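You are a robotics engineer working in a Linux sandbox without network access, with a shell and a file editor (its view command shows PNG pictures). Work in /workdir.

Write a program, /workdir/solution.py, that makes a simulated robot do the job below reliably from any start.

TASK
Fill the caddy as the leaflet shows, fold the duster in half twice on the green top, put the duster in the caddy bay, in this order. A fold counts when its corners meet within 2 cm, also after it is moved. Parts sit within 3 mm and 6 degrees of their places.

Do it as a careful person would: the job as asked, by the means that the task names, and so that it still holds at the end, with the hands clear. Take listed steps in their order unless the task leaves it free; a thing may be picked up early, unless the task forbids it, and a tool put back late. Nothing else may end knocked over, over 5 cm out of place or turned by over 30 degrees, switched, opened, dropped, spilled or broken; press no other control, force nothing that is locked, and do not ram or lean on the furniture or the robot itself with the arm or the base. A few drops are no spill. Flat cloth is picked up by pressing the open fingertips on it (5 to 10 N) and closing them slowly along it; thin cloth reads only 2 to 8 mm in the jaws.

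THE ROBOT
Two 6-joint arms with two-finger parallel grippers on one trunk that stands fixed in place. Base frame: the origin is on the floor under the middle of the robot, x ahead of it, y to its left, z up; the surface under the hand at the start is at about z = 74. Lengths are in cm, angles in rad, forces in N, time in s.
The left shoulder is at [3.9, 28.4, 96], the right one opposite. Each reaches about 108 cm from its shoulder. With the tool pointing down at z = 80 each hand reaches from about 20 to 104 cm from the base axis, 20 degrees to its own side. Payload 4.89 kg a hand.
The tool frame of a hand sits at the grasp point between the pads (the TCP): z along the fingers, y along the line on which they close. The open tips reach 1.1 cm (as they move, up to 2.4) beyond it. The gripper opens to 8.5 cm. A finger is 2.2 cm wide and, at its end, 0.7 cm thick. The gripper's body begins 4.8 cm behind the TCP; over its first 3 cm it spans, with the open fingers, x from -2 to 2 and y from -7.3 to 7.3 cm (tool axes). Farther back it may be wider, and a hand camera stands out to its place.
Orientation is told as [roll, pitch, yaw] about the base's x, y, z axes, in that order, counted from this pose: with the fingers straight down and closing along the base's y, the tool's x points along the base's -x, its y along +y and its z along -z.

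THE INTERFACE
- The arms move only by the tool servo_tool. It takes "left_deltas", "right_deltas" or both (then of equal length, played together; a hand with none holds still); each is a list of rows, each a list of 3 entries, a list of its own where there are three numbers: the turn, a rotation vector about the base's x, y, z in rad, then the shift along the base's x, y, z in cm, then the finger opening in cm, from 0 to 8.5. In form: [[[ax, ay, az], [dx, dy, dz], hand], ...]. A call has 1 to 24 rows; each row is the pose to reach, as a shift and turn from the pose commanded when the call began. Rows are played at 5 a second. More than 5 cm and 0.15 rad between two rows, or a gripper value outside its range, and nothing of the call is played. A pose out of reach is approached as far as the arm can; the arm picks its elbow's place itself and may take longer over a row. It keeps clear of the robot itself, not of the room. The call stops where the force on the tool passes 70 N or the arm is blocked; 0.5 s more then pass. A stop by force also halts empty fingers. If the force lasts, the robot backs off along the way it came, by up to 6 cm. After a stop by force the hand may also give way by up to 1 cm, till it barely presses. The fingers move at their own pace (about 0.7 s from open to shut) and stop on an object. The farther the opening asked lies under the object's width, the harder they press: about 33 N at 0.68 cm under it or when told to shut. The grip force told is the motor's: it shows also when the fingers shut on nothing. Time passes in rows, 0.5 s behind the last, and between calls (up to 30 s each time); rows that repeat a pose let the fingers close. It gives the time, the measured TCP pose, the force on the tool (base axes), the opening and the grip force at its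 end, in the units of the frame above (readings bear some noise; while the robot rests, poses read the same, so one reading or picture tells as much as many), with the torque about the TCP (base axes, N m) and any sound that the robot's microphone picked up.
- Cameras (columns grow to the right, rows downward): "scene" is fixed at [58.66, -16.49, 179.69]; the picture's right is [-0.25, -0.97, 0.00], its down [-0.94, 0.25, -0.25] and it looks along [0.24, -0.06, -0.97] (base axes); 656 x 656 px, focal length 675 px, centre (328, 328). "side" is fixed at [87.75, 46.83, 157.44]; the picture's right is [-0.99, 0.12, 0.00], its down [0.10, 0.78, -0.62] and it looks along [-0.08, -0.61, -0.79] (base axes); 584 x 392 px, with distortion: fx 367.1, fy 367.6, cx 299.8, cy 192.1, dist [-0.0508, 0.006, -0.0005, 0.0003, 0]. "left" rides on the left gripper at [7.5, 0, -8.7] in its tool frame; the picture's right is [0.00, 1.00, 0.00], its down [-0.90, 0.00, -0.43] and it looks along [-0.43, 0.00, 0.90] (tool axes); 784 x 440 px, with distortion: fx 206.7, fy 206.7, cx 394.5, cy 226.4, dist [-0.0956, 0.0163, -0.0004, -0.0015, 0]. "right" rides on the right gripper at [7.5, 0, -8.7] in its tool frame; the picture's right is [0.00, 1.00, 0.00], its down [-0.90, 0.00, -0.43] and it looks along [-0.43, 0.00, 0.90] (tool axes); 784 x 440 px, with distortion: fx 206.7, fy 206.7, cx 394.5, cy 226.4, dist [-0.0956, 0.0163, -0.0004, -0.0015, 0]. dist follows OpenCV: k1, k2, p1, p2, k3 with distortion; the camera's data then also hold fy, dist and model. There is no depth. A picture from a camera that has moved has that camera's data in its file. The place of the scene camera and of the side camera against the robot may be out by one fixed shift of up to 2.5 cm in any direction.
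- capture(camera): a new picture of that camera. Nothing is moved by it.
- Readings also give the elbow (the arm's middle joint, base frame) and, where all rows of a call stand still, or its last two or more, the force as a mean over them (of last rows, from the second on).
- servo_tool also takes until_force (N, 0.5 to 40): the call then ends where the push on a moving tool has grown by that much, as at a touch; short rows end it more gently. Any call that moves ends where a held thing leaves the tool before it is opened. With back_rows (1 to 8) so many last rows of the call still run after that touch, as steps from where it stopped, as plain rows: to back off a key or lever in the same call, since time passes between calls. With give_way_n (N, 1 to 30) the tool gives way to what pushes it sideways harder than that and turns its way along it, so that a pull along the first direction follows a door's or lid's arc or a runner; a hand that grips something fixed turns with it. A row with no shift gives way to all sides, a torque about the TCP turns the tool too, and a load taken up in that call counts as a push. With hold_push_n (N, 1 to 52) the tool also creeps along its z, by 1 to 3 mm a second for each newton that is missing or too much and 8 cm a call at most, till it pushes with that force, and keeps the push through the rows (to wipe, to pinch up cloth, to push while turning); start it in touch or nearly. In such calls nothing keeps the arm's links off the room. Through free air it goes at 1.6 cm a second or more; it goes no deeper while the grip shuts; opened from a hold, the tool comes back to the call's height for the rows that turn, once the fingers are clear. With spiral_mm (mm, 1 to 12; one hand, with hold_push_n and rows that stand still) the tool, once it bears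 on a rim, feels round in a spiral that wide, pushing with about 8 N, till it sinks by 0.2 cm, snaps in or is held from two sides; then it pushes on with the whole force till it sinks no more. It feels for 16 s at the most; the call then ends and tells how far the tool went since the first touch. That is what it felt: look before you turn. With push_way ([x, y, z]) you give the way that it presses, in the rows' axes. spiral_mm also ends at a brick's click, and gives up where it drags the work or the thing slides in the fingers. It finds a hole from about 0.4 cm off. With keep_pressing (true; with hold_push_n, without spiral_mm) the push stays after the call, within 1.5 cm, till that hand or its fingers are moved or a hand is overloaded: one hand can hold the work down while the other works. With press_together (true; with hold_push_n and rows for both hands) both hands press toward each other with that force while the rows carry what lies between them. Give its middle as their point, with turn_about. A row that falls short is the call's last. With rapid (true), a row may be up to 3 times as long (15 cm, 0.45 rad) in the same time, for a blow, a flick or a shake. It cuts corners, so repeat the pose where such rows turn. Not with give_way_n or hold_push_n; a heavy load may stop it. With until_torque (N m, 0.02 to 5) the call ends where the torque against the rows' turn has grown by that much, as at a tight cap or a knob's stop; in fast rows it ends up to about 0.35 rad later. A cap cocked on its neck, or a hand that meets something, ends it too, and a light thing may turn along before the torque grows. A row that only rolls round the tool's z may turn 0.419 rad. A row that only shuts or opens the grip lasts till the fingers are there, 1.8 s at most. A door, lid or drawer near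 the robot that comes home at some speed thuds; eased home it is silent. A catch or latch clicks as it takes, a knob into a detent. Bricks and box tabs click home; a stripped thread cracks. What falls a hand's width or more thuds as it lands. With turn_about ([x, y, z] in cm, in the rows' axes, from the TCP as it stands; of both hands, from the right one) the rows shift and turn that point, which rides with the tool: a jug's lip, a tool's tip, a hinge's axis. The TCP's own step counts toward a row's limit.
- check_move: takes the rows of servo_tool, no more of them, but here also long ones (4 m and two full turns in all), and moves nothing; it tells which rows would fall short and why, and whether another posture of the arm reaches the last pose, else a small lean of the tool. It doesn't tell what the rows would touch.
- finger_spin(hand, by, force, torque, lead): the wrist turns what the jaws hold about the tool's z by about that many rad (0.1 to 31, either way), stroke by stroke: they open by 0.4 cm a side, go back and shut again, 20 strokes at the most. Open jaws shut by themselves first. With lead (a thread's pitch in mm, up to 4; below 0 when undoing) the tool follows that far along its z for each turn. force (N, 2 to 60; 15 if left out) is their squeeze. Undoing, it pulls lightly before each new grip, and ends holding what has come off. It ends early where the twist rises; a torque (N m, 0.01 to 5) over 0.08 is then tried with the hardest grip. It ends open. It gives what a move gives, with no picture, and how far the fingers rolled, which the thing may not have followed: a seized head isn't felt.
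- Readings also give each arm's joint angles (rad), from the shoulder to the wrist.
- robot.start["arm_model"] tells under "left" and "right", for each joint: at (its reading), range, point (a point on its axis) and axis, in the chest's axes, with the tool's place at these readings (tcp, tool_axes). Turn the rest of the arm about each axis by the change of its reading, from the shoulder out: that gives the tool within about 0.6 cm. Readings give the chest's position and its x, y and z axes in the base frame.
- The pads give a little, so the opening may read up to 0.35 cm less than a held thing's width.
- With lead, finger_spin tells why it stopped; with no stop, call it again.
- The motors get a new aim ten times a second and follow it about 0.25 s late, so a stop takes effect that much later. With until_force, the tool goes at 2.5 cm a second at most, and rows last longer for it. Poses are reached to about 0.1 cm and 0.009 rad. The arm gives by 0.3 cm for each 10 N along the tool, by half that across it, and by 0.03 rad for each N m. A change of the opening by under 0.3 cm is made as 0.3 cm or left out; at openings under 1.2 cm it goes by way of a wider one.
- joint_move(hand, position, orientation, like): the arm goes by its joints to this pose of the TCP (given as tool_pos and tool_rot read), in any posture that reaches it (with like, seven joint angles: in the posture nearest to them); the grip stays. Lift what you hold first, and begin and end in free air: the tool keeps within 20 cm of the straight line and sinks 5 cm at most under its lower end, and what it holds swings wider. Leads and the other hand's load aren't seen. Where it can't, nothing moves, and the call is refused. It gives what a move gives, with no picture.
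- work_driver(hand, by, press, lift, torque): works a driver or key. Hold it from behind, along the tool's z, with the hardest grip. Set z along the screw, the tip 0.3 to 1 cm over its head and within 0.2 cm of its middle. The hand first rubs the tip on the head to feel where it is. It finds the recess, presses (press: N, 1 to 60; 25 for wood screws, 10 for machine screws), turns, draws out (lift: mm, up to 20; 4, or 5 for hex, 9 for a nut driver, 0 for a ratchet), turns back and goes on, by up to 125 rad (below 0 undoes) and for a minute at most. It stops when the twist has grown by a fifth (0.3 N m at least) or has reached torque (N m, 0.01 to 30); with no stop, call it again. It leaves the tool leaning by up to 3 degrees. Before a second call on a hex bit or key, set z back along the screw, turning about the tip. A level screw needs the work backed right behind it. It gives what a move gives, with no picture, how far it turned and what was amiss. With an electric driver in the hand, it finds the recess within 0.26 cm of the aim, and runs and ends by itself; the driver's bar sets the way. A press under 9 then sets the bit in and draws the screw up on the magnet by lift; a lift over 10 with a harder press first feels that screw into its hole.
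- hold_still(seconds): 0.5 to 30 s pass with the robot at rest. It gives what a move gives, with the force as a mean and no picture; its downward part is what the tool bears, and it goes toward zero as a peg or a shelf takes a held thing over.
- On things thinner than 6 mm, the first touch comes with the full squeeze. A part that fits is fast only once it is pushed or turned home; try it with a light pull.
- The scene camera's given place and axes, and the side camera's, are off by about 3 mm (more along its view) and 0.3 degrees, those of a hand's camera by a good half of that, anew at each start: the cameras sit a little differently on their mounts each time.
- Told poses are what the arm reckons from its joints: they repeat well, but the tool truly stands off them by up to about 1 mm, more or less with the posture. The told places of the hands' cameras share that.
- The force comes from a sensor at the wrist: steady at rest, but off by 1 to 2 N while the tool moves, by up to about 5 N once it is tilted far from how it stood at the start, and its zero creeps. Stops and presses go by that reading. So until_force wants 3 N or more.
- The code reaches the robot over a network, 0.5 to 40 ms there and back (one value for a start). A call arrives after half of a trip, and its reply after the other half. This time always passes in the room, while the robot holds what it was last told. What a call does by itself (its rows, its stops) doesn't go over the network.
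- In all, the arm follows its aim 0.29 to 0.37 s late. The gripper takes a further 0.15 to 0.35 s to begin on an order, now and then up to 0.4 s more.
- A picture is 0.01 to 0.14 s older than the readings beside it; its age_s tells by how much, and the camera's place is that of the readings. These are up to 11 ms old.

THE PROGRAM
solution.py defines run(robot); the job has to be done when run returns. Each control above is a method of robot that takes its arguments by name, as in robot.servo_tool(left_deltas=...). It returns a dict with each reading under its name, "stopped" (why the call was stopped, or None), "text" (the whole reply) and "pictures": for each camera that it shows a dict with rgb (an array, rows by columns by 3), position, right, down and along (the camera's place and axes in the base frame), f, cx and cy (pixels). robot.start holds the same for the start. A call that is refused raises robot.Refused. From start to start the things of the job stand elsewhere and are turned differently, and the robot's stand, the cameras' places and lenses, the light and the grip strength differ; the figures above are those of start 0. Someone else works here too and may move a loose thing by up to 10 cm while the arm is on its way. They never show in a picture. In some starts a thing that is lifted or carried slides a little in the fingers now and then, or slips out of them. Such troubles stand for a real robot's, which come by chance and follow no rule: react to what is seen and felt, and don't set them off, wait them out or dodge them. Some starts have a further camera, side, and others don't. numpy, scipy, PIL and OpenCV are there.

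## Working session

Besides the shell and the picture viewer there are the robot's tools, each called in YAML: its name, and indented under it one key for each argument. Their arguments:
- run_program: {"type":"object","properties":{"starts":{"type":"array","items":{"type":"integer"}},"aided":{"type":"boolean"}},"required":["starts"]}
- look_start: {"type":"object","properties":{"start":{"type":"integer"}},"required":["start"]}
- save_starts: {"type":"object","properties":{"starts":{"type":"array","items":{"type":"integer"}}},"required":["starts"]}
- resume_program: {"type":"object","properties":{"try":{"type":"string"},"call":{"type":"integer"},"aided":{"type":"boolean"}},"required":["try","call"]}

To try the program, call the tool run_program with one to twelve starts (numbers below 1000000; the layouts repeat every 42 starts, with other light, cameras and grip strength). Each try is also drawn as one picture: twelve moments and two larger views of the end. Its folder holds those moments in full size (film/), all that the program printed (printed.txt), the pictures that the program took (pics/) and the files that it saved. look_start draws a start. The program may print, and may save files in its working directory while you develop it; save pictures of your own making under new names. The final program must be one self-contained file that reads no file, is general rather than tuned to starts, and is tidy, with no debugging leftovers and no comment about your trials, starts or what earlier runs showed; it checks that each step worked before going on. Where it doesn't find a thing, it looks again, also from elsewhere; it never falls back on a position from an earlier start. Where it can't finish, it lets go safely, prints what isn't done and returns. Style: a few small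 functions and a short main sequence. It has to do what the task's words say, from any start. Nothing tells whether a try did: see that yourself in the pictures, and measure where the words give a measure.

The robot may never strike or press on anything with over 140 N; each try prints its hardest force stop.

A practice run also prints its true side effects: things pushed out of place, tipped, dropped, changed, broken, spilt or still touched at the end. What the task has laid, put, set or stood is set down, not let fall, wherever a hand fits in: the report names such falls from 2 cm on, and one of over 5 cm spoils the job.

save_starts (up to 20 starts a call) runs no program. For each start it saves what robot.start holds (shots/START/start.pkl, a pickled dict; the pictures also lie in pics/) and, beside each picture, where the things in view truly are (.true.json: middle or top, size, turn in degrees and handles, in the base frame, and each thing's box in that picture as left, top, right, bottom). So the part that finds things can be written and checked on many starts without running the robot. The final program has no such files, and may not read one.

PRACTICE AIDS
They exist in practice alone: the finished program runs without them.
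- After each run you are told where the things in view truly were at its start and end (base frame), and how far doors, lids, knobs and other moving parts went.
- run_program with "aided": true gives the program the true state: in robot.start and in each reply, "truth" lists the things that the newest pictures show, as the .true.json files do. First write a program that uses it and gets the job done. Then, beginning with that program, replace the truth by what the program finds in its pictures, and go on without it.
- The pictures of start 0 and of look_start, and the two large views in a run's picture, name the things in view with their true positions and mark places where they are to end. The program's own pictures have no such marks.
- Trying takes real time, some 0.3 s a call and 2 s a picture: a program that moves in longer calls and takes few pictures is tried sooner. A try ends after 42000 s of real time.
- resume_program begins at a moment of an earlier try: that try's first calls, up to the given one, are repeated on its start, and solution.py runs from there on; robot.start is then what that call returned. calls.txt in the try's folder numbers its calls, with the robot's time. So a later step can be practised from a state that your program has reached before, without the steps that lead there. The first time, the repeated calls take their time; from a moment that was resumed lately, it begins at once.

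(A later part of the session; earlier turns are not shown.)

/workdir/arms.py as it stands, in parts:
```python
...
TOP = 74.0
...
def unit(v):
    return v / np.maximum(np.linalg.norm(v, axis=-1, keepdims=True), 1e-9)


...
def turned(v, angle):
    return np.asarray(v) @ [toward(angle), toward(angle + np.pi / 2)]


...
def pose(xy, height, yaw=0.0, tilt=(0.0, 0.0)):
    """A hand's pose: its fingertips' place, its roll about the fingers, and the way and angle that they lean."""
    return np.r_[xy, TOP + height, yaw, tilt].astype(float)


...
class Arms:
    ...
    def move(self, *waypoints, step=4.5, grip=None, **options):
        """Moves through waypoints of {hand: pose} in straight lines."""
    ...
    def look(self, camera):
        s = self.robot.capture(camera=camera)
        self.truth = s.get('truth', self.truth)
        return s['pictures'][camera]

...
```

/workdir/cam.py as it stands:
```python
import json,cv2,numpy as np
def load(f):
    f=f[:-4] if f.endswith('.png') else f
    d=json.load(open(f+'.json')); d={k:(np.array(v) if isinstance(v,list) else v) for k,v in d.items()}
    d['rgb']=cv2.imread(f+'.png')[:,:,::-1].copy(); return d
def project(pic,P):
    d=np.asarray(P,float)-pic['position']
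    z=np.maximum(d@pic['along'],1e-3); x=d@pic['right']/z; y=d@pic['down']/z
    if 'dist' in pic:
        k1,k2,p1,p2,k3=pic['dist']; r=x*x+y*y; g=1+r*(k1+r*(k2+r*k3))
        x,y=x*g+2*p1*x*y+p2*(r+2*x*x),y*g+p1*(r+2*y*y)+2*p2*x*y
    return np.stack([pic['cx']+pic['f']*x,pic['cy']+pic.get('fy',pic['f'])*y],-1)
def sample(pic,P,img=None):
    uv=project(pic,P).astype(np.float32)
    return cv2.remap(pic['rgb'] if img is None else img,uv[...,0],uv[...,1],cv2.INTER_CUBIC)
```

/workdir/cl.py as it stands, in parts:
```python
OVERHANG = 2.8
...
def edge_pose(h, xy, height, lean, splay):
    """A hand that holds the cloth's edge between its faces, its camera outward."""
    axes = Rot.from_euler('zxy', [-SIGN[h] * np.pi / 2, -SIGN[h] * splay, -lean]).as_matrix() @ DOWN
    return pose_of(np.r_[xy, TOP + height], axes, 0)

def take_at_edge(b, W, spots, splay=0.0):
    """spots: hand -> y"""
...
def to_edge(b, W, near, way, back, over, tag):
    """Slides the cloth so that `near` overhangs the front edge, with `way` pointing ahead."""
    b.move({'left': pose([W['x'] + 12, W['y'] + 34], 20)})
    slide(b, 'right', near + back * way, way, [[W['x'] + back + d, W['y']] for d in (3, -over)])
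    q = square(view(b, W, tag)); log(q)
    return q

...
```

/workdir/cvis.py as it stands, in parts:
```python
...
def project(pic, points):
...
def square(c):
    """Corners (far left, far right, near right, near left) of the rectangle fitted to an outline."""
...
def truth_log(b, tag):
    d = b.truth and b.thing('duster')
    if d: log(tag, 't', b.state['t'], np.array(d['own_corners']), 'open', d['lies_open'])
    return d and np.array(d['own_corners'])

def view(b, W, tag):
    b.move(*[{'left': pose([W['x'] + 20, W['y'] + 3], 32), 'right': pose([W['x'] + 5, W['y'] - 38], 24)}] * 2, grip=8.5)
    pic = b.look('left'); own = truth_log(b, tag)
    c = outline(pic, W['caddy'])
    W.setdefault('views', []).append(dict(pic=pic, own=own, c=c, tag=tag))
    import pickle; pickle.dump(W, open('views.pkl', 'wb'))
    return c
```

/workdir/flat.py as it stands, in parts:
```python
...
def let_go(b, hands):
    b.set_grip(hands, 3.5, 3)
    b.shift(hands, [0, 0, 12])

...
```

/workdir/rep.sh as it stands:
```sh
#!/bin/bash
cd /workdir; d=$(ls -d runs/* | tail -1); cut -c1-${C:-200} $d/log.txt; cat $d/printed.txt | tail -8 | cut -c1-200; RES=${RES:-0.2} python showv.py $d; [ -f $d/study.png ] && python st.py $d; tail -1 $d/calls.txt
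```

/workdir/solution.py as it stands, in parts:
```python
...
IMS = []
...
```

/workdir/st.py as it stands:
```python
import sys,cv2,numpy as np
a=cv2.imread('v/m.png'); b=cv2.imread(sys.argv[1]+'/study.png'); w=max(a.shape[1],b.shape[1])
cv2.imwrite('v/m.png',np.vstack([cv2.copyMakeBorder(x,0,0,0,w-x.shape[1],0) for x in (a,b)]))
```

run_program:
  starts: [0,3,7,9,14,15,17,18]
  aided: true

```text
start 0: the program ran to its end; ended at 345 s after 175 calls; force stops 0; side effects: none; picture: runs/028_start0/film.png
truly, at the start (base frame, cm): caddy middle [77.9, -45.5, 75.1], turned -86.0 degrees; cyan ink pot middle [97.7, -29.6, 76.1], turned 54.0 degrees; magenta ink pot middle [85.0, -1.4, 76.1], turned 132.0 degrees; yellow ink pot middle [60.7, -23.7, 76.1], turned 58.0 degrees; black ink pot middle [81.3, -26.5, 76.1], turned -58.0 degrees; stand magnifier middle [88.0, -23.9, 76.4], turned -112.0 degrees; dropper bottle middle [80.1, -12.9, 77.5], turned 50.0 degrees; small dabber middle [74.4, -28.1, 76.6], turned 177.0 degrees; round proof stamp middle [95.8, -13.8, 76.5], turned 153.0 degrees; marking crayon middle [66.9, -20.8, 76.3], turned -87.0 degrees; duster middle [71.7, 15.1, 76.1], its own corners [[75.6, 16.7, 74.1], [82.2, 12.2, 75.6], [64.4, 18.3, 74.1], [70.7, 24.4, 74.1]], 24% lying open; green top top [92.0, -15.0, 74.0], turned -90.0 degrees; caddy bay top [84.0, -45.1, 74.8], turned -86.0 degrees
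truly, at the end (base frame, cm): caddy middle [77.9, -45.5, 75.1], turned -86.0 degrees; cyan ink pot middle [70.3, -38.2, 76.9], turned 54.0 degrees; magenta ink pot middle [70.6, -43.4, 76.9], turned 87.0 degrees; yellow ink pot middle [70.9, -48.5, 76.9], turned 14.0 degrees; black ink pot middle [71.3, -53.7, 76.9], turned -98.0 degrees; stand magnifier middle [64.0, -38.1, 77.2], turned -112.0 degrees; dropper bottle middle [64.2, -42.9, 78.3], turned -16.0 degrees; small dabber middle [64.4, -46.7, 77.4], turned 107.0 degrees; round proof stamp middle [65.0, -54.9, 77.3], turned 153.0 degrees; marking crayon middle [64.8, -50.3, 77.1], turned -157.0 degrees; duster middle [78.9, 2.5, 74.8], its own corners [[64.4, 4.0, 74.1], [85.1, 10.6, 77.0], [85.8, -10.3, 75.3], [74.9, -5.7, 74.1]], 44% lying open; green top top [92.0, -15.0, 74.0], turned -90.0 degrees; caddy bay top [84.0, -45.1, 74.8], turned -86.0 degrees

start 3: the program ran to its end; ended at 314 s after 168 calls; force stops 0; side effects: none; picture: runs/028_start3/film.png
truly, at the start (base frame, cm): caddy middle [69.7, -47.9, 75.1], turned -19.0 degrees; cyan ink pot middle [59.1, -18.7, 76.1], turned 114.0 degrees; magenta ink pot middle [82.0, -20.7, 76.1], turned -39.0 degrees; yellow ink pot middle [93.8, -21.1, 76.1], turned 140.0 degrees; black ink pot middle [74.7, -6.1, 76.1], turned -171.0 degrees; stand magnifier middle [88.6, -11.8, 76.4], turned -46.0 degrees; dropper bottle middle [74.3, -24.2, 77.5], turned -104.0 degrees; small dabber middle [91.2, 3.5, 76.6], turned 156.0 degrees; round proof stamp middle [75.9, -12.8, 76.5], turned 55.0 degrees; marking crayon middle [81.8, -2.2, 76.3], turned -101.0 degrees; duster middle [74.3, 26.0, 76.5], its own corners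 [[75.6, 24.2, 74.1], [79.0, 20.9, 74.4], [67.4, 31.7, 74.1], [75.9, 37.6, 74.1]], 20% lying open; green top top [87.0, -10.0, 74.0], turned -90.0 degrees; caddy bay top [71.6, -42.1, 74.8], turned -19.0 degrees
truly, at the end (base frame, cm): caddy middle [69.7, -47.9, 75.1], turned -19.0 degrees; cyan ink pot middle [60.0, -52.1, 76.9], turned 114.0 degrees; magenta ink pot middle [64.9, -53.9, 76.9], turned -39.0 degrees; yellow ink pot middle [69.9, -55.5, 76.9], turned 138.0 degrees; black ink pot middle [74.8, -57.3, 76.9], turned -166.0 degrees; stand magnifier middle [57.4, -58.0, 77.2], turned -46.0 degrees; dropper bottle middle [62.0, -59.5, 78.3], turned -104.0 degrees; small dabber middle [65.5, -60.8, 77.4], turned 135.0 degrees; round proof stamp middle [73.2, -63.4, 77.3], turned 55.0 degrees; marking crayon middle [69.0, -61.9, 77.1], turned -101.0 degrees; duster middle [74.2, -0.2, 74.4], its own corners [[55.2, 8.2, 74.1], [68.4, -15.5, 76.6], [90.1, -8.9, 78.7], [83.1, 17.3, 75.5]], 90% lying open; green top top [87.0, -10.0, 74.0], turned -90.0 degrees; caddy bay top [71.6, -42.1, 74.8], turned -19.0 degrees

start 7: the program ran to its end; ended at 365 s after 181 calls; force stops 0; side effects: none; picture: runs/028_start7/film.png
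truly, at the start (base frame, cm): caddy middle [75.3, -33.7, 75.1], turned -104.0 degrees; cyan ink pot middle [89.6, 5.1, 76.1], turned -179.0 degrees; magenta ink pot middle [82.6, 9.5, 76.1], turned 2.0 degrees; yellow ink pot middle [74.5, 4.5, 76.1], turned 168.0 degrees; black ink pot middle [78.1, -9.2, 76.1], turned 97.0 degrees; stand magnifier middle [70.4, -11.5, 76.4], turned -108.0 degrees; dropper bottle middle [60.3, -8.3, 77.5], turned -127.0 degrees; small dabber middle [88.0, -9.2, 76.6], turned 138.0 degrees; round proof stamp middle [86.9, 21.7, 76.5], turned 101.0 degrees; marking crayon middle [87.7, -13.9, 76.3], turned 97.0 degrees; duster middle [74.1, 34.1, 76.3], its own corners [[76.1, 33.6, 74.1], [81.5, 32.3, 75.0], [63.6, 32.2, 74.1], [71.1, 46.6, 74.1]], 23% lying open; green top top [87.0, 0.0, 74.0], turned -90.0 degrees; caddy bay top [81.2, -35.2, 74.8], turned -104.0 degrees; leaflet middle [106.9, -13.8, 87.3], turned -88.0 degrees
truly, at the end (base frame, cm): caddy middle [75.3, -33.7, 75.1], turned -104.0 degrees; cyan ink pot middle [70.2, -24.5, 76.9], turned -178.0 degrees; magenta ink pot middle [68.9, -29.4, 76.9], turned 37.0 degrees; yellow ink pot middle [67.7, -34.6, 76.9], turned -156.0 degrees; black ink pot middle [66.4, -39.6, 76.9], turned 133.0 degrees; stand magnifier middle [64.2, -22.5, 77.2], turned -107.0 degrees; dropper bottle middle [63.1, -27.1, 78.3], turned -73.0 degrees; small dabber middle [62.2, -30.7, 77.4], turned -155.0 degrees; round proof stamp middle [60.2, -38.6, 77.3], turned 76.0 degrees; marking crayon middle [61.3, -34.2, 77.1], turned 157.0 degrees; duster middle [74.5, 5.0, 74.4], its own corners [[64.2, 4.9, 74.1], [80.4, -7.1, 78.6], [80.1, 18.7, 75.4], [60.7, 17.9, 74.1]], 65%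 lying open; green top top [87.0, 0.0, 74.0], turned -90.0 degrees; caddy bay top [81.3, -35.2, 74.8], turned -104.0 degrees

start 9: the program ran to its end; ended at 349 s after 183 calls; force stops 0; side effects: none; picture: runs/028_start9/film.png
truly, at the start (base frame, cm): caddy middle [81.2, -39.1, 75.1], turned -171.0 degrees; cyan ink pot middle [101.9, -8.6, 76.1], turned 118.0 degrees; magenta ink pot middle [82.4, -9.5, 76.1], turned 2.0 degrees; yellow ink pot middle [64.0, -1.4, 76.1], turned 179.0 degrees; black ink pot middle [80.3, 10.3, 76.1], turned -120.0 degrees; stand magnifier middle [70.0, -10.4, 76.4], turned 23.0 degrees; dropper bottle middle [79.1, 2.4, 77.5], turned -103.0 degrees; small dabber middle [91.4, -1.2, 76.6], turned 110.0 degrees; round proof stamp middle [88.5, -14.0, 76.5], turned -24.0 degrees; marking crayon middle [83.3, -1.4, 76.3], turned 63.0 degrees; duster middle [86.6, 32.4, 76.4], its own corners [[89.0, 32.7, 74.4], [94.9, 28.4, 74.6], [78.5, 32.2, 74.1], [86.8, 43.0, 74.1]], 24% lying open; green top top [97.0, 0.0, 74.0], turned -90.0 degrees; caddy bay top [82.1, -45.2, 74.8], turned -171.0 degrees
truly, at the end (base frame, cm): caddy middle [81.2, -39.1, 75.1], turned -171.0 degrees; cyan ink pot middle [87.8, -30.7, 76.9], turned 113.0 degrees; magenta ink pot middle [82.6, -31.5, 76.9], turned 2.0 degrees; yellow ink pot middle [77.5, -32.3, 76.9], turned 180.0 degrees; black ink pot middle [72.4, -33.2, 76.9], turned -120.0 degrees; stand magnifier middle [87.3, -24.5, 77.2], turned 22.0 degrees; dropper bottle middle [82.6, -25.2, 78.3], turned -103.0 degrees; small dabber middle [78.8, -25.7, 77.4], turned 109.0 degrees; round proof stamp middle [70.9, -27.1, 77.3], turned -24.0 degrees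; marking crayon middle [75.3, -26.4, 77.1], turned 63.0 degrees; duster middle [82.2, 12.7, 74.9], its own corners [[74.8, 5.3, 74.3], [81.5, 30.4, 74.1], [75.3, 14.1, 74.1], [89.7, -4.5, 74.1]], 52% lying open; green top top [97.0, 0.0, 74.0], turned -90.0 degrees; caddy bay top [82.2, -45.1, 74.8], turned -171.0 degrees; leaflet middle [117.2, 1.3, 87.3], turned -91.0 degrees

start 14: the program ran to its end; ended at 300 s after 169 calls; force stops 0; side effects: none; picture: runs/028_start14/film.png
truly, at the start (base frame, cm): caddy middle [73.9, -58.4, 75.1], turned 172.0 degrees; cyan ink pot middle [79.6, -6.1, 76.1], turned -69.0 degrees; magenta ink pot middle [86.7, -10.9, 76.1], turned -175.0 degrees; yellow ink pot middle [81.1, -22.3, 76.1], turned 20.0 degrees; black ink pot middle [65.3, -26.4, 76.1], turned -126.0 degrees; stand magnifier middle [91.5, -25.1, 76.4], turned -91.0 degrees; dropper bottle middle [99.0, -31.0, 77.5], turned -132.0 degrees; small dabber middle [68.5, -20.2, 76.6], turned -60.0 degrees; round proof stamp middle [96.3, -6.1, 76.5], turned 162.0 degrees; marking crayon middle [86.9, -27.6, 76.3], turned 157.0 degrees; duster middle [71.3, 14.4, 75.8], its own corners [[75.1, 13.5, 74.1], [79.3, 8.6, 77.2], [69.4, 20.7, 75.5], [68.2, 22.4, 74.1]], 26% lying open; green top top [92.0, -20.0, 74.0], turned -90.0 degrees; caddy bay top [73.0, -64.5, 74.8], turned 172.0 degrees
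truly, at the end (base frame, cm): caddy middle [73.9, -58.4, 75.1], turned 172.0 degrees; cyan ink pot middle [82.5, -52.4, 76.9], turned -69.0 degrees; magenta ink pot middle [77.4, -51.7, 76.9], turned -174.0 degrees; yellow ink pot middle [72.3, -51.0, 76.9], turned 23.0 degrees; black ink pot middle [67.2, -50.2, 76.9], turned -132.0 degrees; stand magnifier middle [84.0, -46.2, 77.2], turned -91.0 degrees; dropper bottle middle [79.2, -45.5, 78.3], turned -132.0 degrees; small dabber middle [75.5, -44.9, 77.4], turned -60.0 degrees; round proof stamp middle [67.4, -43.9, 77.3], turned 161.0 degrees; marking crayon middle [71.8, -44.5, 77.1], turned 157.0 degrees; duster middle [73.9, 8.1, 75.1], its own corners [[72.8, 28.1, 74.1], [82.2, 6.4, 74.1], [68.3, -7.8, 74.1], [64.9, 0.4, 74.1]], 43% lying open; green top top [92.0, -20.0, 74.0], turned -90.0 degrees; caddy bay top [73.0, -64.5, 74.8], turned 172.0 degrees

start 15: the program ran to its end; ended at 352 s after 186 calls; force stops 0; side effects: none; picture: runs/028_start15/film.png
truly, at the start (base frame, cm): caddy middle [71.2, -52.5, 75.1], turned -179.0 degrees; cyan ink pot middle [87.8, -38.6, 76.1], turned -78.0 degrees; magenta ink pot middle [76.5, -20.8, 76.1], turned 6.0 degrees; yellow ink pot middle [65.6, -24.2, 76.1], turned 0.0 degrees; black ink pot middle [56.5, -28.2, 76.1], turned -121.0 degrees; stand magnifier middle [86.7, -27.5, 76.4], turned 95.0 degrees; dropper bottle middle [71.4, -27.8, 77.5], turned 23.0 degrees; small dabber middle [85.9, -19.0, 76.6], turned -120.0 degrees; round proof stamp middle [93.4, -2.8, 76.5], turned -138.0 degrees; marking crayon middle [91.2, 11.6, 76.3], turned 73.0 degrees; duster middle [75.7, 19.8, 76.2], its own corners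 [[78.3, 18.7, 74.1], [80.4, 12.6, 74.1], [66.5, 22.4, 74.1], [76.4, 28.9, 74.4]], 23% lying open; green top top [87.0, -10.0, 74.0], turned -90.0 degrees; caddy bay top [71.3, -58.6, 74.8], turned -179.0 degrees
truly, at the end (base frame, cm): caddy middle [71.2, -52.2, 75.1], turned -179.0 degrees; cyan ink pot middle [78.9, -44.8, 76.9], turned -79.0 degrees; magenta ink pot middle [73.7, -45.0, 76.9], turned 6.0 degrees; yellow ink pot middle [68.4, -45.0, 76.9], turned 0.0 degrees; black ink pot middle [63.2, -45.1, 76.9], turned -123.0 degrees; stand magnifier middle [79.3, -38.6, 77.2], turned 95.0 degrees; dropper bottle middle [74.4, -38.7, 78.3], turned 24.0 degrees; small dabber middle [70.8, -38.7, 77.4], turned -109.0 degrees; round proof stamp middle [62.6, -38.8, 77.3], turned -138.0 degrees; marking crayon middle [67.0, -38.7, 77.1], turned 66.0 degrees; duster middle [75.0, 0.6, 74.5], its own corners [[83.8, -3.4, 77.2], [64.2, -14.4, 74.1], [60.7, 14.4, 74.5], [82.6, 14.1, 75.7]], 74% lying open; green top top [87.0, -10.0, 74.0], turned -90.0 degrees; caddy bay top [71.2, -58.3, 74.8], turned -179.0 degrees

start 17: the program ran to its end; ended at 321 s after 173 calls; force stops 0; side effects: none; picture: runs/028_start17/film.png
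truly, at the start (base frame, cm): caddy middle [78.4, -48.5, 75.1], turned 107.0 degrees; cyan ink pot middle [93.6, -26.0, 76.1], turned 17.0 degrees; magenta ink pot middle [100.2, -6.2, 76.1], turned -96.0 degrees; yellow ink pot middle [64.2, -17.9, 76.1], turned -12.0 degrees; black ink pot middle [70.6, -13.5, 76.1], turned -15.0 degrees; stand magnifier middle [73.9, -26.6, 76.4], turned 133.0 degrees; dropper bottle middle [81.2, -12.5, 77.5], turned 2.0 degrees; small dabber middle [103.3, 4.5, 76.6], turned 168.0 degrees; round proof stamp middle [88.0, -14.6, 76.5], turned -127.0 degrees; marking crayon middle [93.3, -17.0, 76.3], turned 168.0 degrees; duster middle [79.3, 26.6, 76.4], its own corners [[82.2, 25.2, 74.1], [86.0, 20.3, 76.9], [78.4, 32.5, 77.8], [82.2, 38.7, 74.1]], 22% lying open; green top top [92.0, -10.0, 74.0], turned -90.0 degrees; caddy bay top [72.6, -50.3, 74.8], turned 107.0 degrees
truly, at the end (base frame, cm): caddy middle [78.4, -48.5, 75.1], turned 107.0 degrees; cyan ink pot middle [87.5, -53.8, 76.9], turned 17.0 degrees; magenta ink pot middle [86.0, -48.8, 76.9], turned -131.0 degrees; yellow ink pot middle [84.7, -44.6, 77.5], turned -91.0 degrees; black ink pot middle [83.0, -38.9, 76.9], turned -33.0 degrees; stand magnifier middle [93.7, -52.4, 77.2], turned 133.0 degrees; dropper bottle middle [92.3, -47.7, 78.3], turned -53.0 degrees; small dabber middle [57.9, 3.4, 75.0], turned 84.0 degrees; round proof stamp middle [88.8, -36.4, 77.3], turned -152.0 degrees; marking crayon middle [90.2, -40.7, 77.1], turned 168.0 degrees; duster middle [76.0, 11.8, 75.1], its own corners [[68.6, 15.9, 74.2], [67.4, 5.0, 74.1], [68.4, 19.2, 74.1], [88.4, 16.5, 74.1]], 33% lying open; green top top [92.0, -10.0, 74.0], turned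 -90.0 degrees; caddy bay top [72.5, -50.3, 74.8], turned 107.0 degrees

start 18: the program ran to its end; ended at 355 s after 185 calls; force stops 0; side effects: none; picture: runs/028_start18/film.png
truly, at the start (base frame, cm): caddy middle [91.0, -37.5, 75.1], turned -175.0 degrees; cyan ink pot middle [68.6, -16.4, 76.1], turned 66.0 degrees; magenta ink pot middle [79.6, 7.5, 76.1], turned -118.0 degrees; yellow ink pot middle [79.2, -3.8, 76.1], turned 61.0 degrees; black ink pot middle [70.6, -25.2, 76.1], turned -110.0 degrees; stand magnifier middle [85.5, -5.5, 76.4], turned -72.0 degrees; dropper bottle middle [89.7, -14.4, 77.5], turned -82.0 degrees; small dabber middle [71.2, -11.0, 76.6], turned 116.0 degrees; round proof stamp middle [98.9, -13.4, 76.5], turned 129.0 degrees; marking crayon middle [104.8, -9.8, 76.3], turned 101.0 degrees; duster middle [85.6, 31.9, 76.4], its own corners [[88.1, 32.6, 74.1], [94.3, 28.8, 75.0], [77.6, 33.7, 74.1], [84.2, 43.0, 74.1]], 23% lying open; green top top [97.0, -5.0, 74.0], turned -90.0 degrees; caddy bay top [91.5, -43.6, 74.8], turned -175.0 degrees
truly, at the end (base frame, cm): caddy middle [91.0, -37.5, 75.1], turned -175.0 degrees; cyan ink pot middle [98.2, -29.6, 76.9], turned 65.0 degrees; magenta ink pot middle [93.0, -30.1, 76.9], turned -118.0 degrees; yellow ink pot middle [87.8, -30.5, 76.9], turned 61.0 degrees; black ink pot middle [82.6, -31.0, 76.9], turned -110.0 degrees; stand magnifier middle [98.1, -23.3, 77.2], turned -72.0 degrees; dropper bottle middle [93.3, -23.7, 78.3], turned -82.0 degrees; small dabber middle [89.5, -24.2, 77.4], turned 117.0 degrees; round proof stamp middle [81.5, -24.7, 77.3], turned 129.0 degrees; marking crayon middle [85.9, -24.4, 77.1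], turned 91.0 degrees; duster middle [84.3, 2.9, 74.4], its own corners [[91.8, -10.9, 75.6], [77.3, -8.5, 74.1], [69.0, 15.9, 74.8], [90.3, 17.2, 74.3]], 80% lying open; green top top [97.0, -5.0, 74.0], turned -90.0 degrees; caddy bay top [91.5, -43.6, 74.8], turned -175.0 degrees
```

```bash
cd /workdir; for d in runs/028*; do echo "== $d"; sed '/^W /,$d' $d/log.txt | grep -v "right lean" | cut -c1-150; done; RES=0.3 python showv.py runs/028*
```

```text
== runs/028_start0
   stopped stopped in row 3 (right hand): it sank and bears again, or is held from two sides; the commanded pose is now t
   spiral [0.01, -0.2, -0.24, 0.0, 0.01, 0.0] 135.4
== runs/028_start14
   held [-0.08, -0.02, -0.2] 0
   held [0.22, -0.01, 0.1] 1
   stopped stopped in row 3 (right hand): it sank and bears again, or is held from two sides; the commanded pose is now t
   spiral [-0.01, 0.0, -0.89, 0.0, 0.0, -0.01] 126.7
== runs/028_start15
   MISSED 2.48
   SHORT right [70.77, -39.03, 78.56, 0.01, 0.0, 0.0] [70.87, -38.64, 76.69, 0.0, 0.0, 0.0] ['the right tool went since the first touch: [0.13, 0.38, 
   spiral [0.2, 0.37, -0.71, 0.0, 0.0, 0.0] 147.2
== runs/028_start17
   stopped stopped in row 13 (right hand): the held thing left the tool; the commanded pose is now the measured one
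   LOST 63.1 [84.65, -43.96, 80.41, -0.61, 0.0, 0.01]
      [83.5, -42.5, 78.3] 0
   stopped stopped in row 6 (right hand): the held thing left the tool; the commanded pose is now the measured one
   LOST 73.7 [84.15, -43.35, 85.0, -0.37, 0.0, 0.0]
      [84.7, -44.5, 77.5] 60
small dabber left lean 0.7 yaws -0.17 -0.17 clear -inf 1.03
   stopped stopped in row 14 (left hand): the held thing left the tool; the commanded pose is now the measured one
   LOST 138.5 [63.68, 4.91, 80.11, -0.17, 0.69, -0.12]
      [58.0, 4.9, 75.0] 95
== runs/028_start18
   stopped stopped in row 3 (right hand): it sank and bears again, or is held from two sides; the commanded pose is now t
   spiral [0.03, 0.09, -0.01, -0.0, 0.0, -0.01] 129.0
== runs/028_start3
== runs/028_start7
   held [-0.2, -0.01, 0.0] 0
   SHORT right [62.14, -30.68, 78.59, 1.14, 0.0, -0.0] [62.35, -30.68, 76.68, 1.14, 0.0, 0.0] ['the right tool went since the first touch: [0.16, 0.04
   spiral [0.22, 0.05, -0.72, 0.0, 0.0, 0.0] 143.3
== runs/028_start9
   stopped stopped in row 3 (right hand): it sank and bears again, or is held from two sides; the commanded pose is now t
   spiral [0.03, -0.05, -0.07, -0.0, 0.01, -0.0] 143.3
```

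View /workdir/v/m.png

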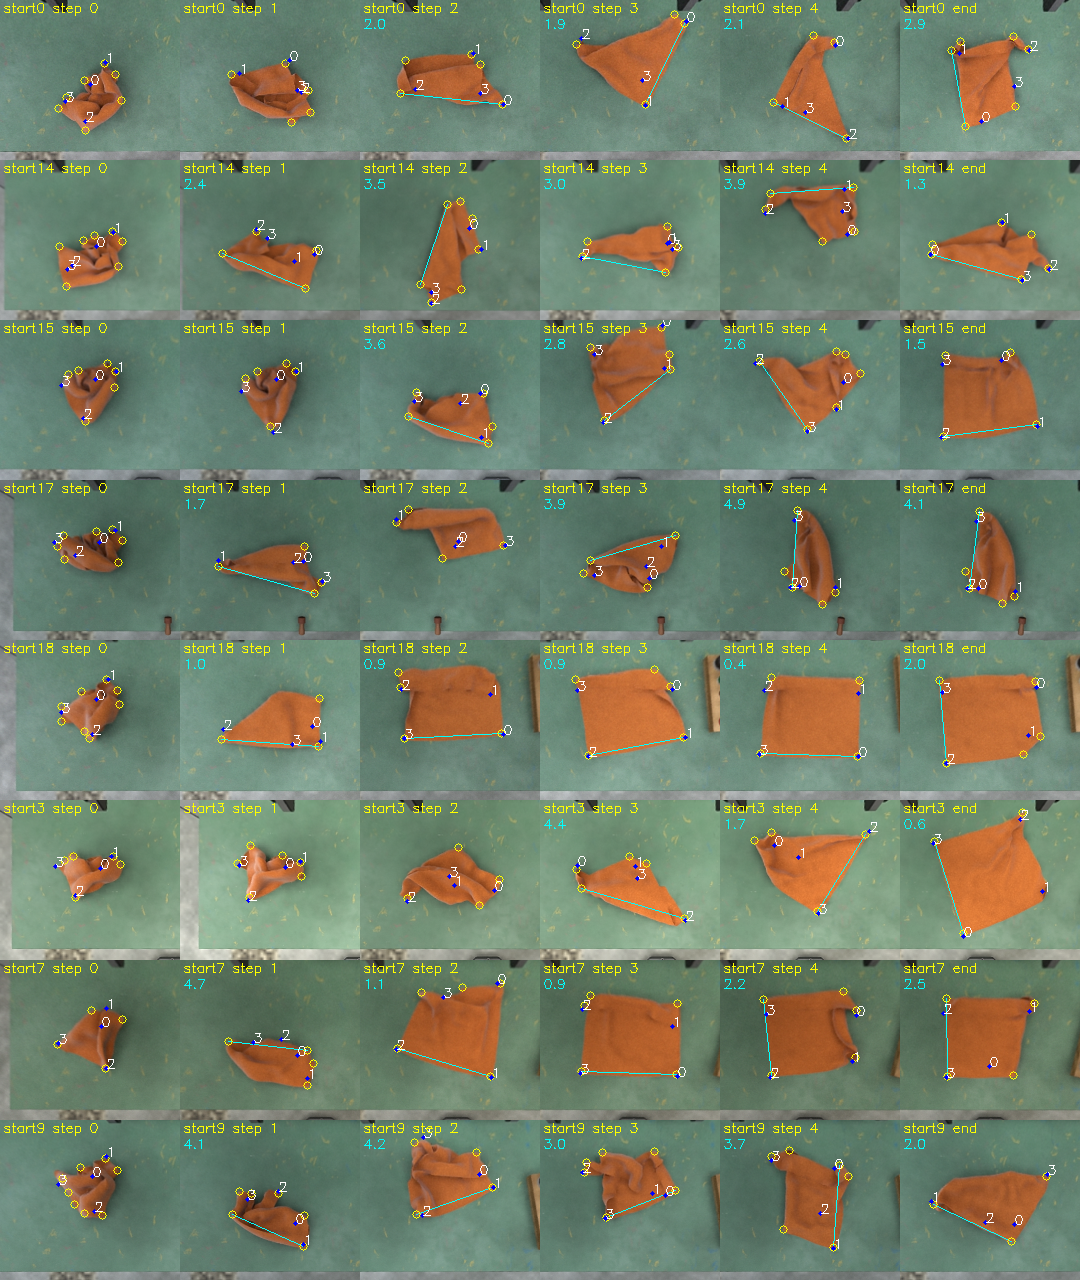

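```bash
cd /workdir; mkdir -p data; for d in runs/028*; do cp $d/data.pkl data/${d##*start}.pkl; done; cat > exp.py <<'E'

def crop2(pic, p, w=30, h=48, res=0.2):
    z = np.array(p) - pic['position']; z[2] = 0; x = unit(np.cross(z, [0, 0, 1.0]))
    u, v = np.meshgrid(np.arange(-w / 2, w / 2, res), np.arange(-h / 2, h / 2, res))
    uv = project(pic, p + u[..., None] * x - v[..., None] * [0, 0, 1.0]).astype(np.float32)
    return cv2.remap(pic['rgb'], uv[..., 0], uv[..., 1], cv2.INTER_CUBIC)[:, :, ::-1].copy()

def run(robot):
    b = Arms(robot)
    W = dict(x=52.0, y=8.8, caddy=dict(centre=[72.4, -32.6], yaw=178))
    q = square(view(b, W, 'begin'))
    q = to_edge(b, W, (q[2] + q[3]) / 2, unit(q[0] + q[1] - q[2] - q[3]), 7.5, OVERHANG, 'edge')
    h = 'right'
    take_at_edge(b, W, {h: q[2][1] + 1.7})
    p = np.array([62, 2.0])
    b.move({h: edge_pose(h, [58, -2], 15, 0.6, 0.3)}, {h: edge_pose(h, p, 44, 0, 0.7)}, step=3)
    b.move({'left': pose([62, 30], 24, -1.57, (0, -1.1))})
    for k in range(5):
        q = edge_pose(h, p, 44, 0, 0.7)
        q = pose(p, 44, q[3] - 0.6 * k, turned(q[4:], -0.6 * k))
        b.move(*[{h: q}] * 6)
        IMS.append(crop2(b.look('left'), np.r_[p, TOP + 23])); truth_log(b, 'hang')
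    cv2.imwrite('study.png', np.hstack(IMS))
    b.move({'left': pose([62, 45], 24)})
    at = lambda dx, z, lean: {h: edge_pose(h, [52 + dx, 6], z, lean, 0.7)}
    b.move(at(8, 44, 0), at(-4, 44, 0), at(-4, 30, 0), at(-4, 16, 0), at(12, 8, -0.2), at(38, 3, -0.3), step=3)
    let_go(b, [h])
    view(b, W, 'laid')
E
cat arms.py cvis.py cl.py flat.py snap.py exp.py > solution.py
```

```text
(no output)
```

resume_program:
  try: "017_start6"
  call: 186
  aided: true

```text
start 6: the program ran to its end; ended at 409 s after 34 calls; force stops 0; side effects: none; picture: runs/029_start6/film.png
truly, at the start (base frame, cm): caddy middle [72.4, -32.6, 75.1], turned 178.0 degrees; cyan ink pot middle [84.9, 3.5, 76.1], turned -32.0 degrees; magenta ink pot middle [75.4, -8.6, 76.1], turned 79.0 degrees; yellow ink pot middle [61.7, 8.7, 76.1], turned -135.0 degrees; black ink pot middle [57.2, -2.5, 76.1], turned 173.0 degrees; stand magnifier middle [70.8, 2.4, 76.4], turned -96.0 degrees; dropper bottle middle [92.8, -16.3, 77.5], turned -34.0 degrees; small dabber middle [69.3, 13.7, 76.6], turned -75.0 degrees; round proof stamp middle [84.5, 11.2, 76.5], turned -95.0 degrees; marking crayon middle [88.4, -3.8, 76.3], turned -116.0 degrees; duster middle [69.0, 43.5, 75.9], its own corners [[72.8, 42.4, 74.1], [76.6, 39.2, 76.4], [66.3, 50.0, 74.1], [68.5, 53.0, 74.1]], 23% lying open; green top top [87.0, 10.0, 74.0], turned -90.0 degrees; caddy bay top [72.1, -38.7, 74.8], turned 178.0 degrees
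truly, at the end (base frame, cm): caddy middle [72.4, -32.6, 75.1], turned 178.0 degrees; cyan ink pot middle [80.5, -25.7, 76.9], turned -28.0 degrees; magenta ink pot middle [75.3, -25.5, 76.9], turned 79.0 degrees; yellow ink pot middle [70.0, -25.3, 76.9], turned -135.0 degrees; black ink pot middle [64.8, -25.1, 76.9], turned 173.0 degrees; stand magnifier middle [81.2, -19.4, 77.2], turned -96.0 degrees; dropper bottle middle [76.4, -19.3, 78.3], turned -34.0 degrees; small dabber middle [72.6, -19.1, 77.4], turned -75.0 degrees; round proof stamp middle [64.5, -18.8, 77.3], turned -95.0 degrees; marking crayon middle [68.9, -19.0, 77.1], turned -116.0 degrees; duster middle [72.5, 7.9, 74.5], its own corners [[54.1, 3.4, 74.1], [65.1, 11.1, 74.4], [92.8, 4.2, 75.1], [65.7, 5.6, 74.5]], 44% lying open; green top top [87.0, 10.0, 74.0], turned -90.0 degrees; caddy bay top [72.1, -38.7, 74.8], turned 178.0 degrees
```

```bash
cd /workdir; RES=0.25 ./rep.sh
```

```text
begin t 340.1 [[82.9, 21.7, 76.2], [82.9, -4.0, 75.8], [54.4, -5.0, 74.6], [54.9, 24.4, 74.1]] open 0.97
edge t 355.7 [[78.8, 22.2, 75.1], [77.6, -4.9, 75.8], [49.2, -5.4, 73.6], [50.0, 23.9, 73.3]] open 1.0
[[79.09, 23.08], [78.5, -6.18], [49.74, -5.6], [50.33, 23.66]]
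   took right [51.59, -3.85, 74.76, 1.57, 0.85, 0.0] 0.17 [-0.5, -0.4, 3.6] 44.5
hang t 374.7 [[61.7, 9.4, 82.9], [57.6, 2.0, 93.5], [62.0, -0.5, 119.5], [63.5, 1.9, 96.1]] open 0.15
hang t 377.7 [[66.8, 7.5, 82.8], [58.7, 4.7, 93.3], [60.6, 0.0, 119.6], [63.2, 0.8, 96.1]] open 0.15
hang t 380.6 [[68.9, 3.8, 82.5], [60.5, 5.8, 93.1], [59.7, 1.1, 119.5], [62.1, -0.1, 96.1]] open 0.15
hang t 383.5 [[68.4, -1.0, 82.5], [63.8, 6.3, 93.2], [59.7, 2.6, 119.6], [60.9, 0.2, 96.1]] open 0.14
hang t 386.4 [[64.9, -4.1, 82.4], [66.0, 4.0, 93.1], [60.4, 3.7, 119.5], [59.9, 1.2, 96.0]] open 0.14
laid t 409.1 [[54.1, 3.4, 74.1], [65.1, 11.1, 74.4], [92.8, 4.2, 75.1], [65.7, 5.6, 74.5]] open 0.44
220 409.1 s capture
```

View /workdir/v/m.png

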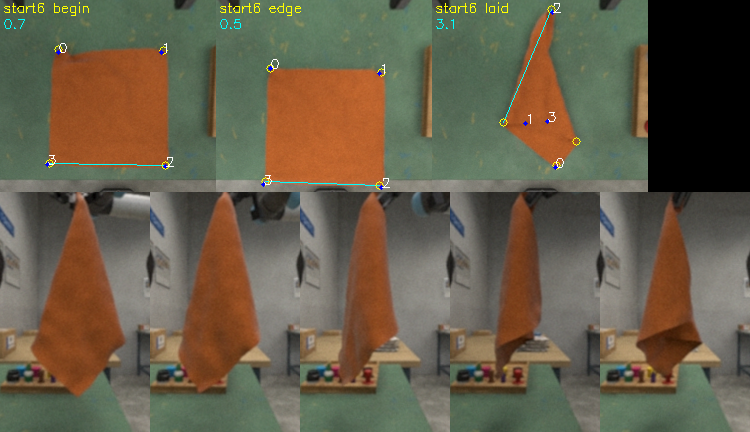

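```bash
cd /workdir; for s in 0 14 17 9 3; do echo "== $s"; sed -n '/^W /,$p' runs/028_start$s/log.txt | python -c "
import sys,re
o=''
for l in sys.stdin:
    l=l.strip()
    if l.startswith(('step','end')): o+='\n'+l[:6]
    elif l.startswith('pinch'): o+=' P'+','.join(a[0]+b for a,b in re.findall(r\"'(\w+)', \[.*?\], ([-\d.]+)\",l))
    elif l.startswith('laid'): o+=' L'+l[5:]
    elif l.startswith('trail'): o+=' T'
    elif l.startswith(('stopped','SHORT')): o+=' !'+l[:130]
print(o[1:])"; done
```

```text
== 0
step 0 T Pl0.84
step 1 T Pl0.6
step 2 Pl0.16,r0.24 L[0.12, 0.24]
step 3 Pl0.16,r0.24 !stopped stopped in row 14 (left hand): the held thing left the tool; the commanded pose is now the measured one L[0.0, 0.24]
step 4 Pl0.0,r0.68 Pl0.29 L[0.29, 0.55]
end t 
== 14
step 0 T Pl0.23
step 1 Pl0.75,r0.16 !stopped stopped in row 4 (left hand): the held thing left the tool; the commanded pose is now the measured one L[0.0, 0.12]
step 2 T Pl0.23
step 3 !stopped stopped in row 5 (right hand): the held thing left the tool; the commanded pose is now the measured one Pl0.6,r1.56 L[0.33, 0.29]
step 4 T Pl0.2
end t 
== 17
step 0 T Pl0.71
step 1 Pl0.4,r0.71 L[0.4, 0.28]
step 2 T Pl0.19
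step 3 Pl0.71,r0.65 !stopped stopped in row 4 (right hand): the held thing left the tool; the commanded pose is now the measured one L[0.28, 0.0]
step 4 T Pl0.68 !stopped stopped in row 5 (left hand): the held thing left the tool; the commanded pose is now the measured one
end t 
== 9
step 0 T Pl0.7
step 1 Pl0.81,r0.0 Pr0.33 L[0.3, 0.33]
step 2 Pl0.3,r0.0 Pr0.18 L[0.3, 0.18]
step 3 Pl0.0,r0.18 Pl0.22 L[0.22, 0.15]
step 4 T Pl0.18
end t 
== 3
step 0 T Pl0.87 !stopped stopped in row 3 (left hand): the held thing left the tool; the commanded pose is now the measured one
step 1 T Pl0.28
step 2 T Pl0.81
step 3 Pl0.28,r0.28 L[0.28, 0.28]
step 4 Pl0.19,r0.53 L[0.12, 0.31]
end t 
```

```bash
cd /workdir; python - <<'E'
import pickle,cv2,numpy as np
D=pickle.load(open('data/17.pkl','rb'))
print([d['tag'] for d in D][:24]); print({k:v for k,v in D[0]['pic'].items() if k!='rgb'}); print(D[2]['truth'][1])
idx=[1,3,4,7,8]+[i for i,d in enumerate(D) if d['tag'].startswith('lost')][1:2]
ims=[D[i]['pic']['rgb'][:330,60:724,::-1] for i in idx]
cv2.imwrite('v/m.png',np.vstack([np.hstack(ims[i:i+2]) for i in (0,2,4)]))
E
```

```text
['survey', 'survey', 'survey', 'survey', 'calib', 'calib', 'calib', 'pick cyan ink pot', 'place cyan ink pot', 'seated cyan ink pot', 'pick magenta ink pot', 'place magenta ink pot', 'seated magenta ink pot', 'pick yellow ink pot', 'lost yellow ink pot', 'pick yellow ink pot', 'lost yellow ink pot', 'pick black ink pot', 'place black ink pot', 'seated black ink pot', 'pick stand magnifier', 'place stand magnifier', 'seated stand magnifier', 'pick dropper bottle']
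{'position': array([ 51.92,  25.  , 114.83]), 'right': array([ 0.0014,  1.    , -0.002 ]), 'down': array([7.685e-01, 3.000e-04, 6.400e-01]), 'along': array([ 0.64  , -0.0025, -0.7685]), 'f': 206.7, 'cx': 394.5, 'cy': 226.4, 'fy': 206.7, 'dist': array([-0.0956,  0.0163, -0.0004, -0.0015,  0.    ]), 'model': 'radial', 'age_s': 0.047}
{'name': 'cyan ink pot', 'centre': [93.6, -26.0, 76.1], 'size': [3.2, 3.2, 4.2], 'yaw': 17.0, 'tilt': 0, 'foot_top_z': [74.0, 78.2]}
```

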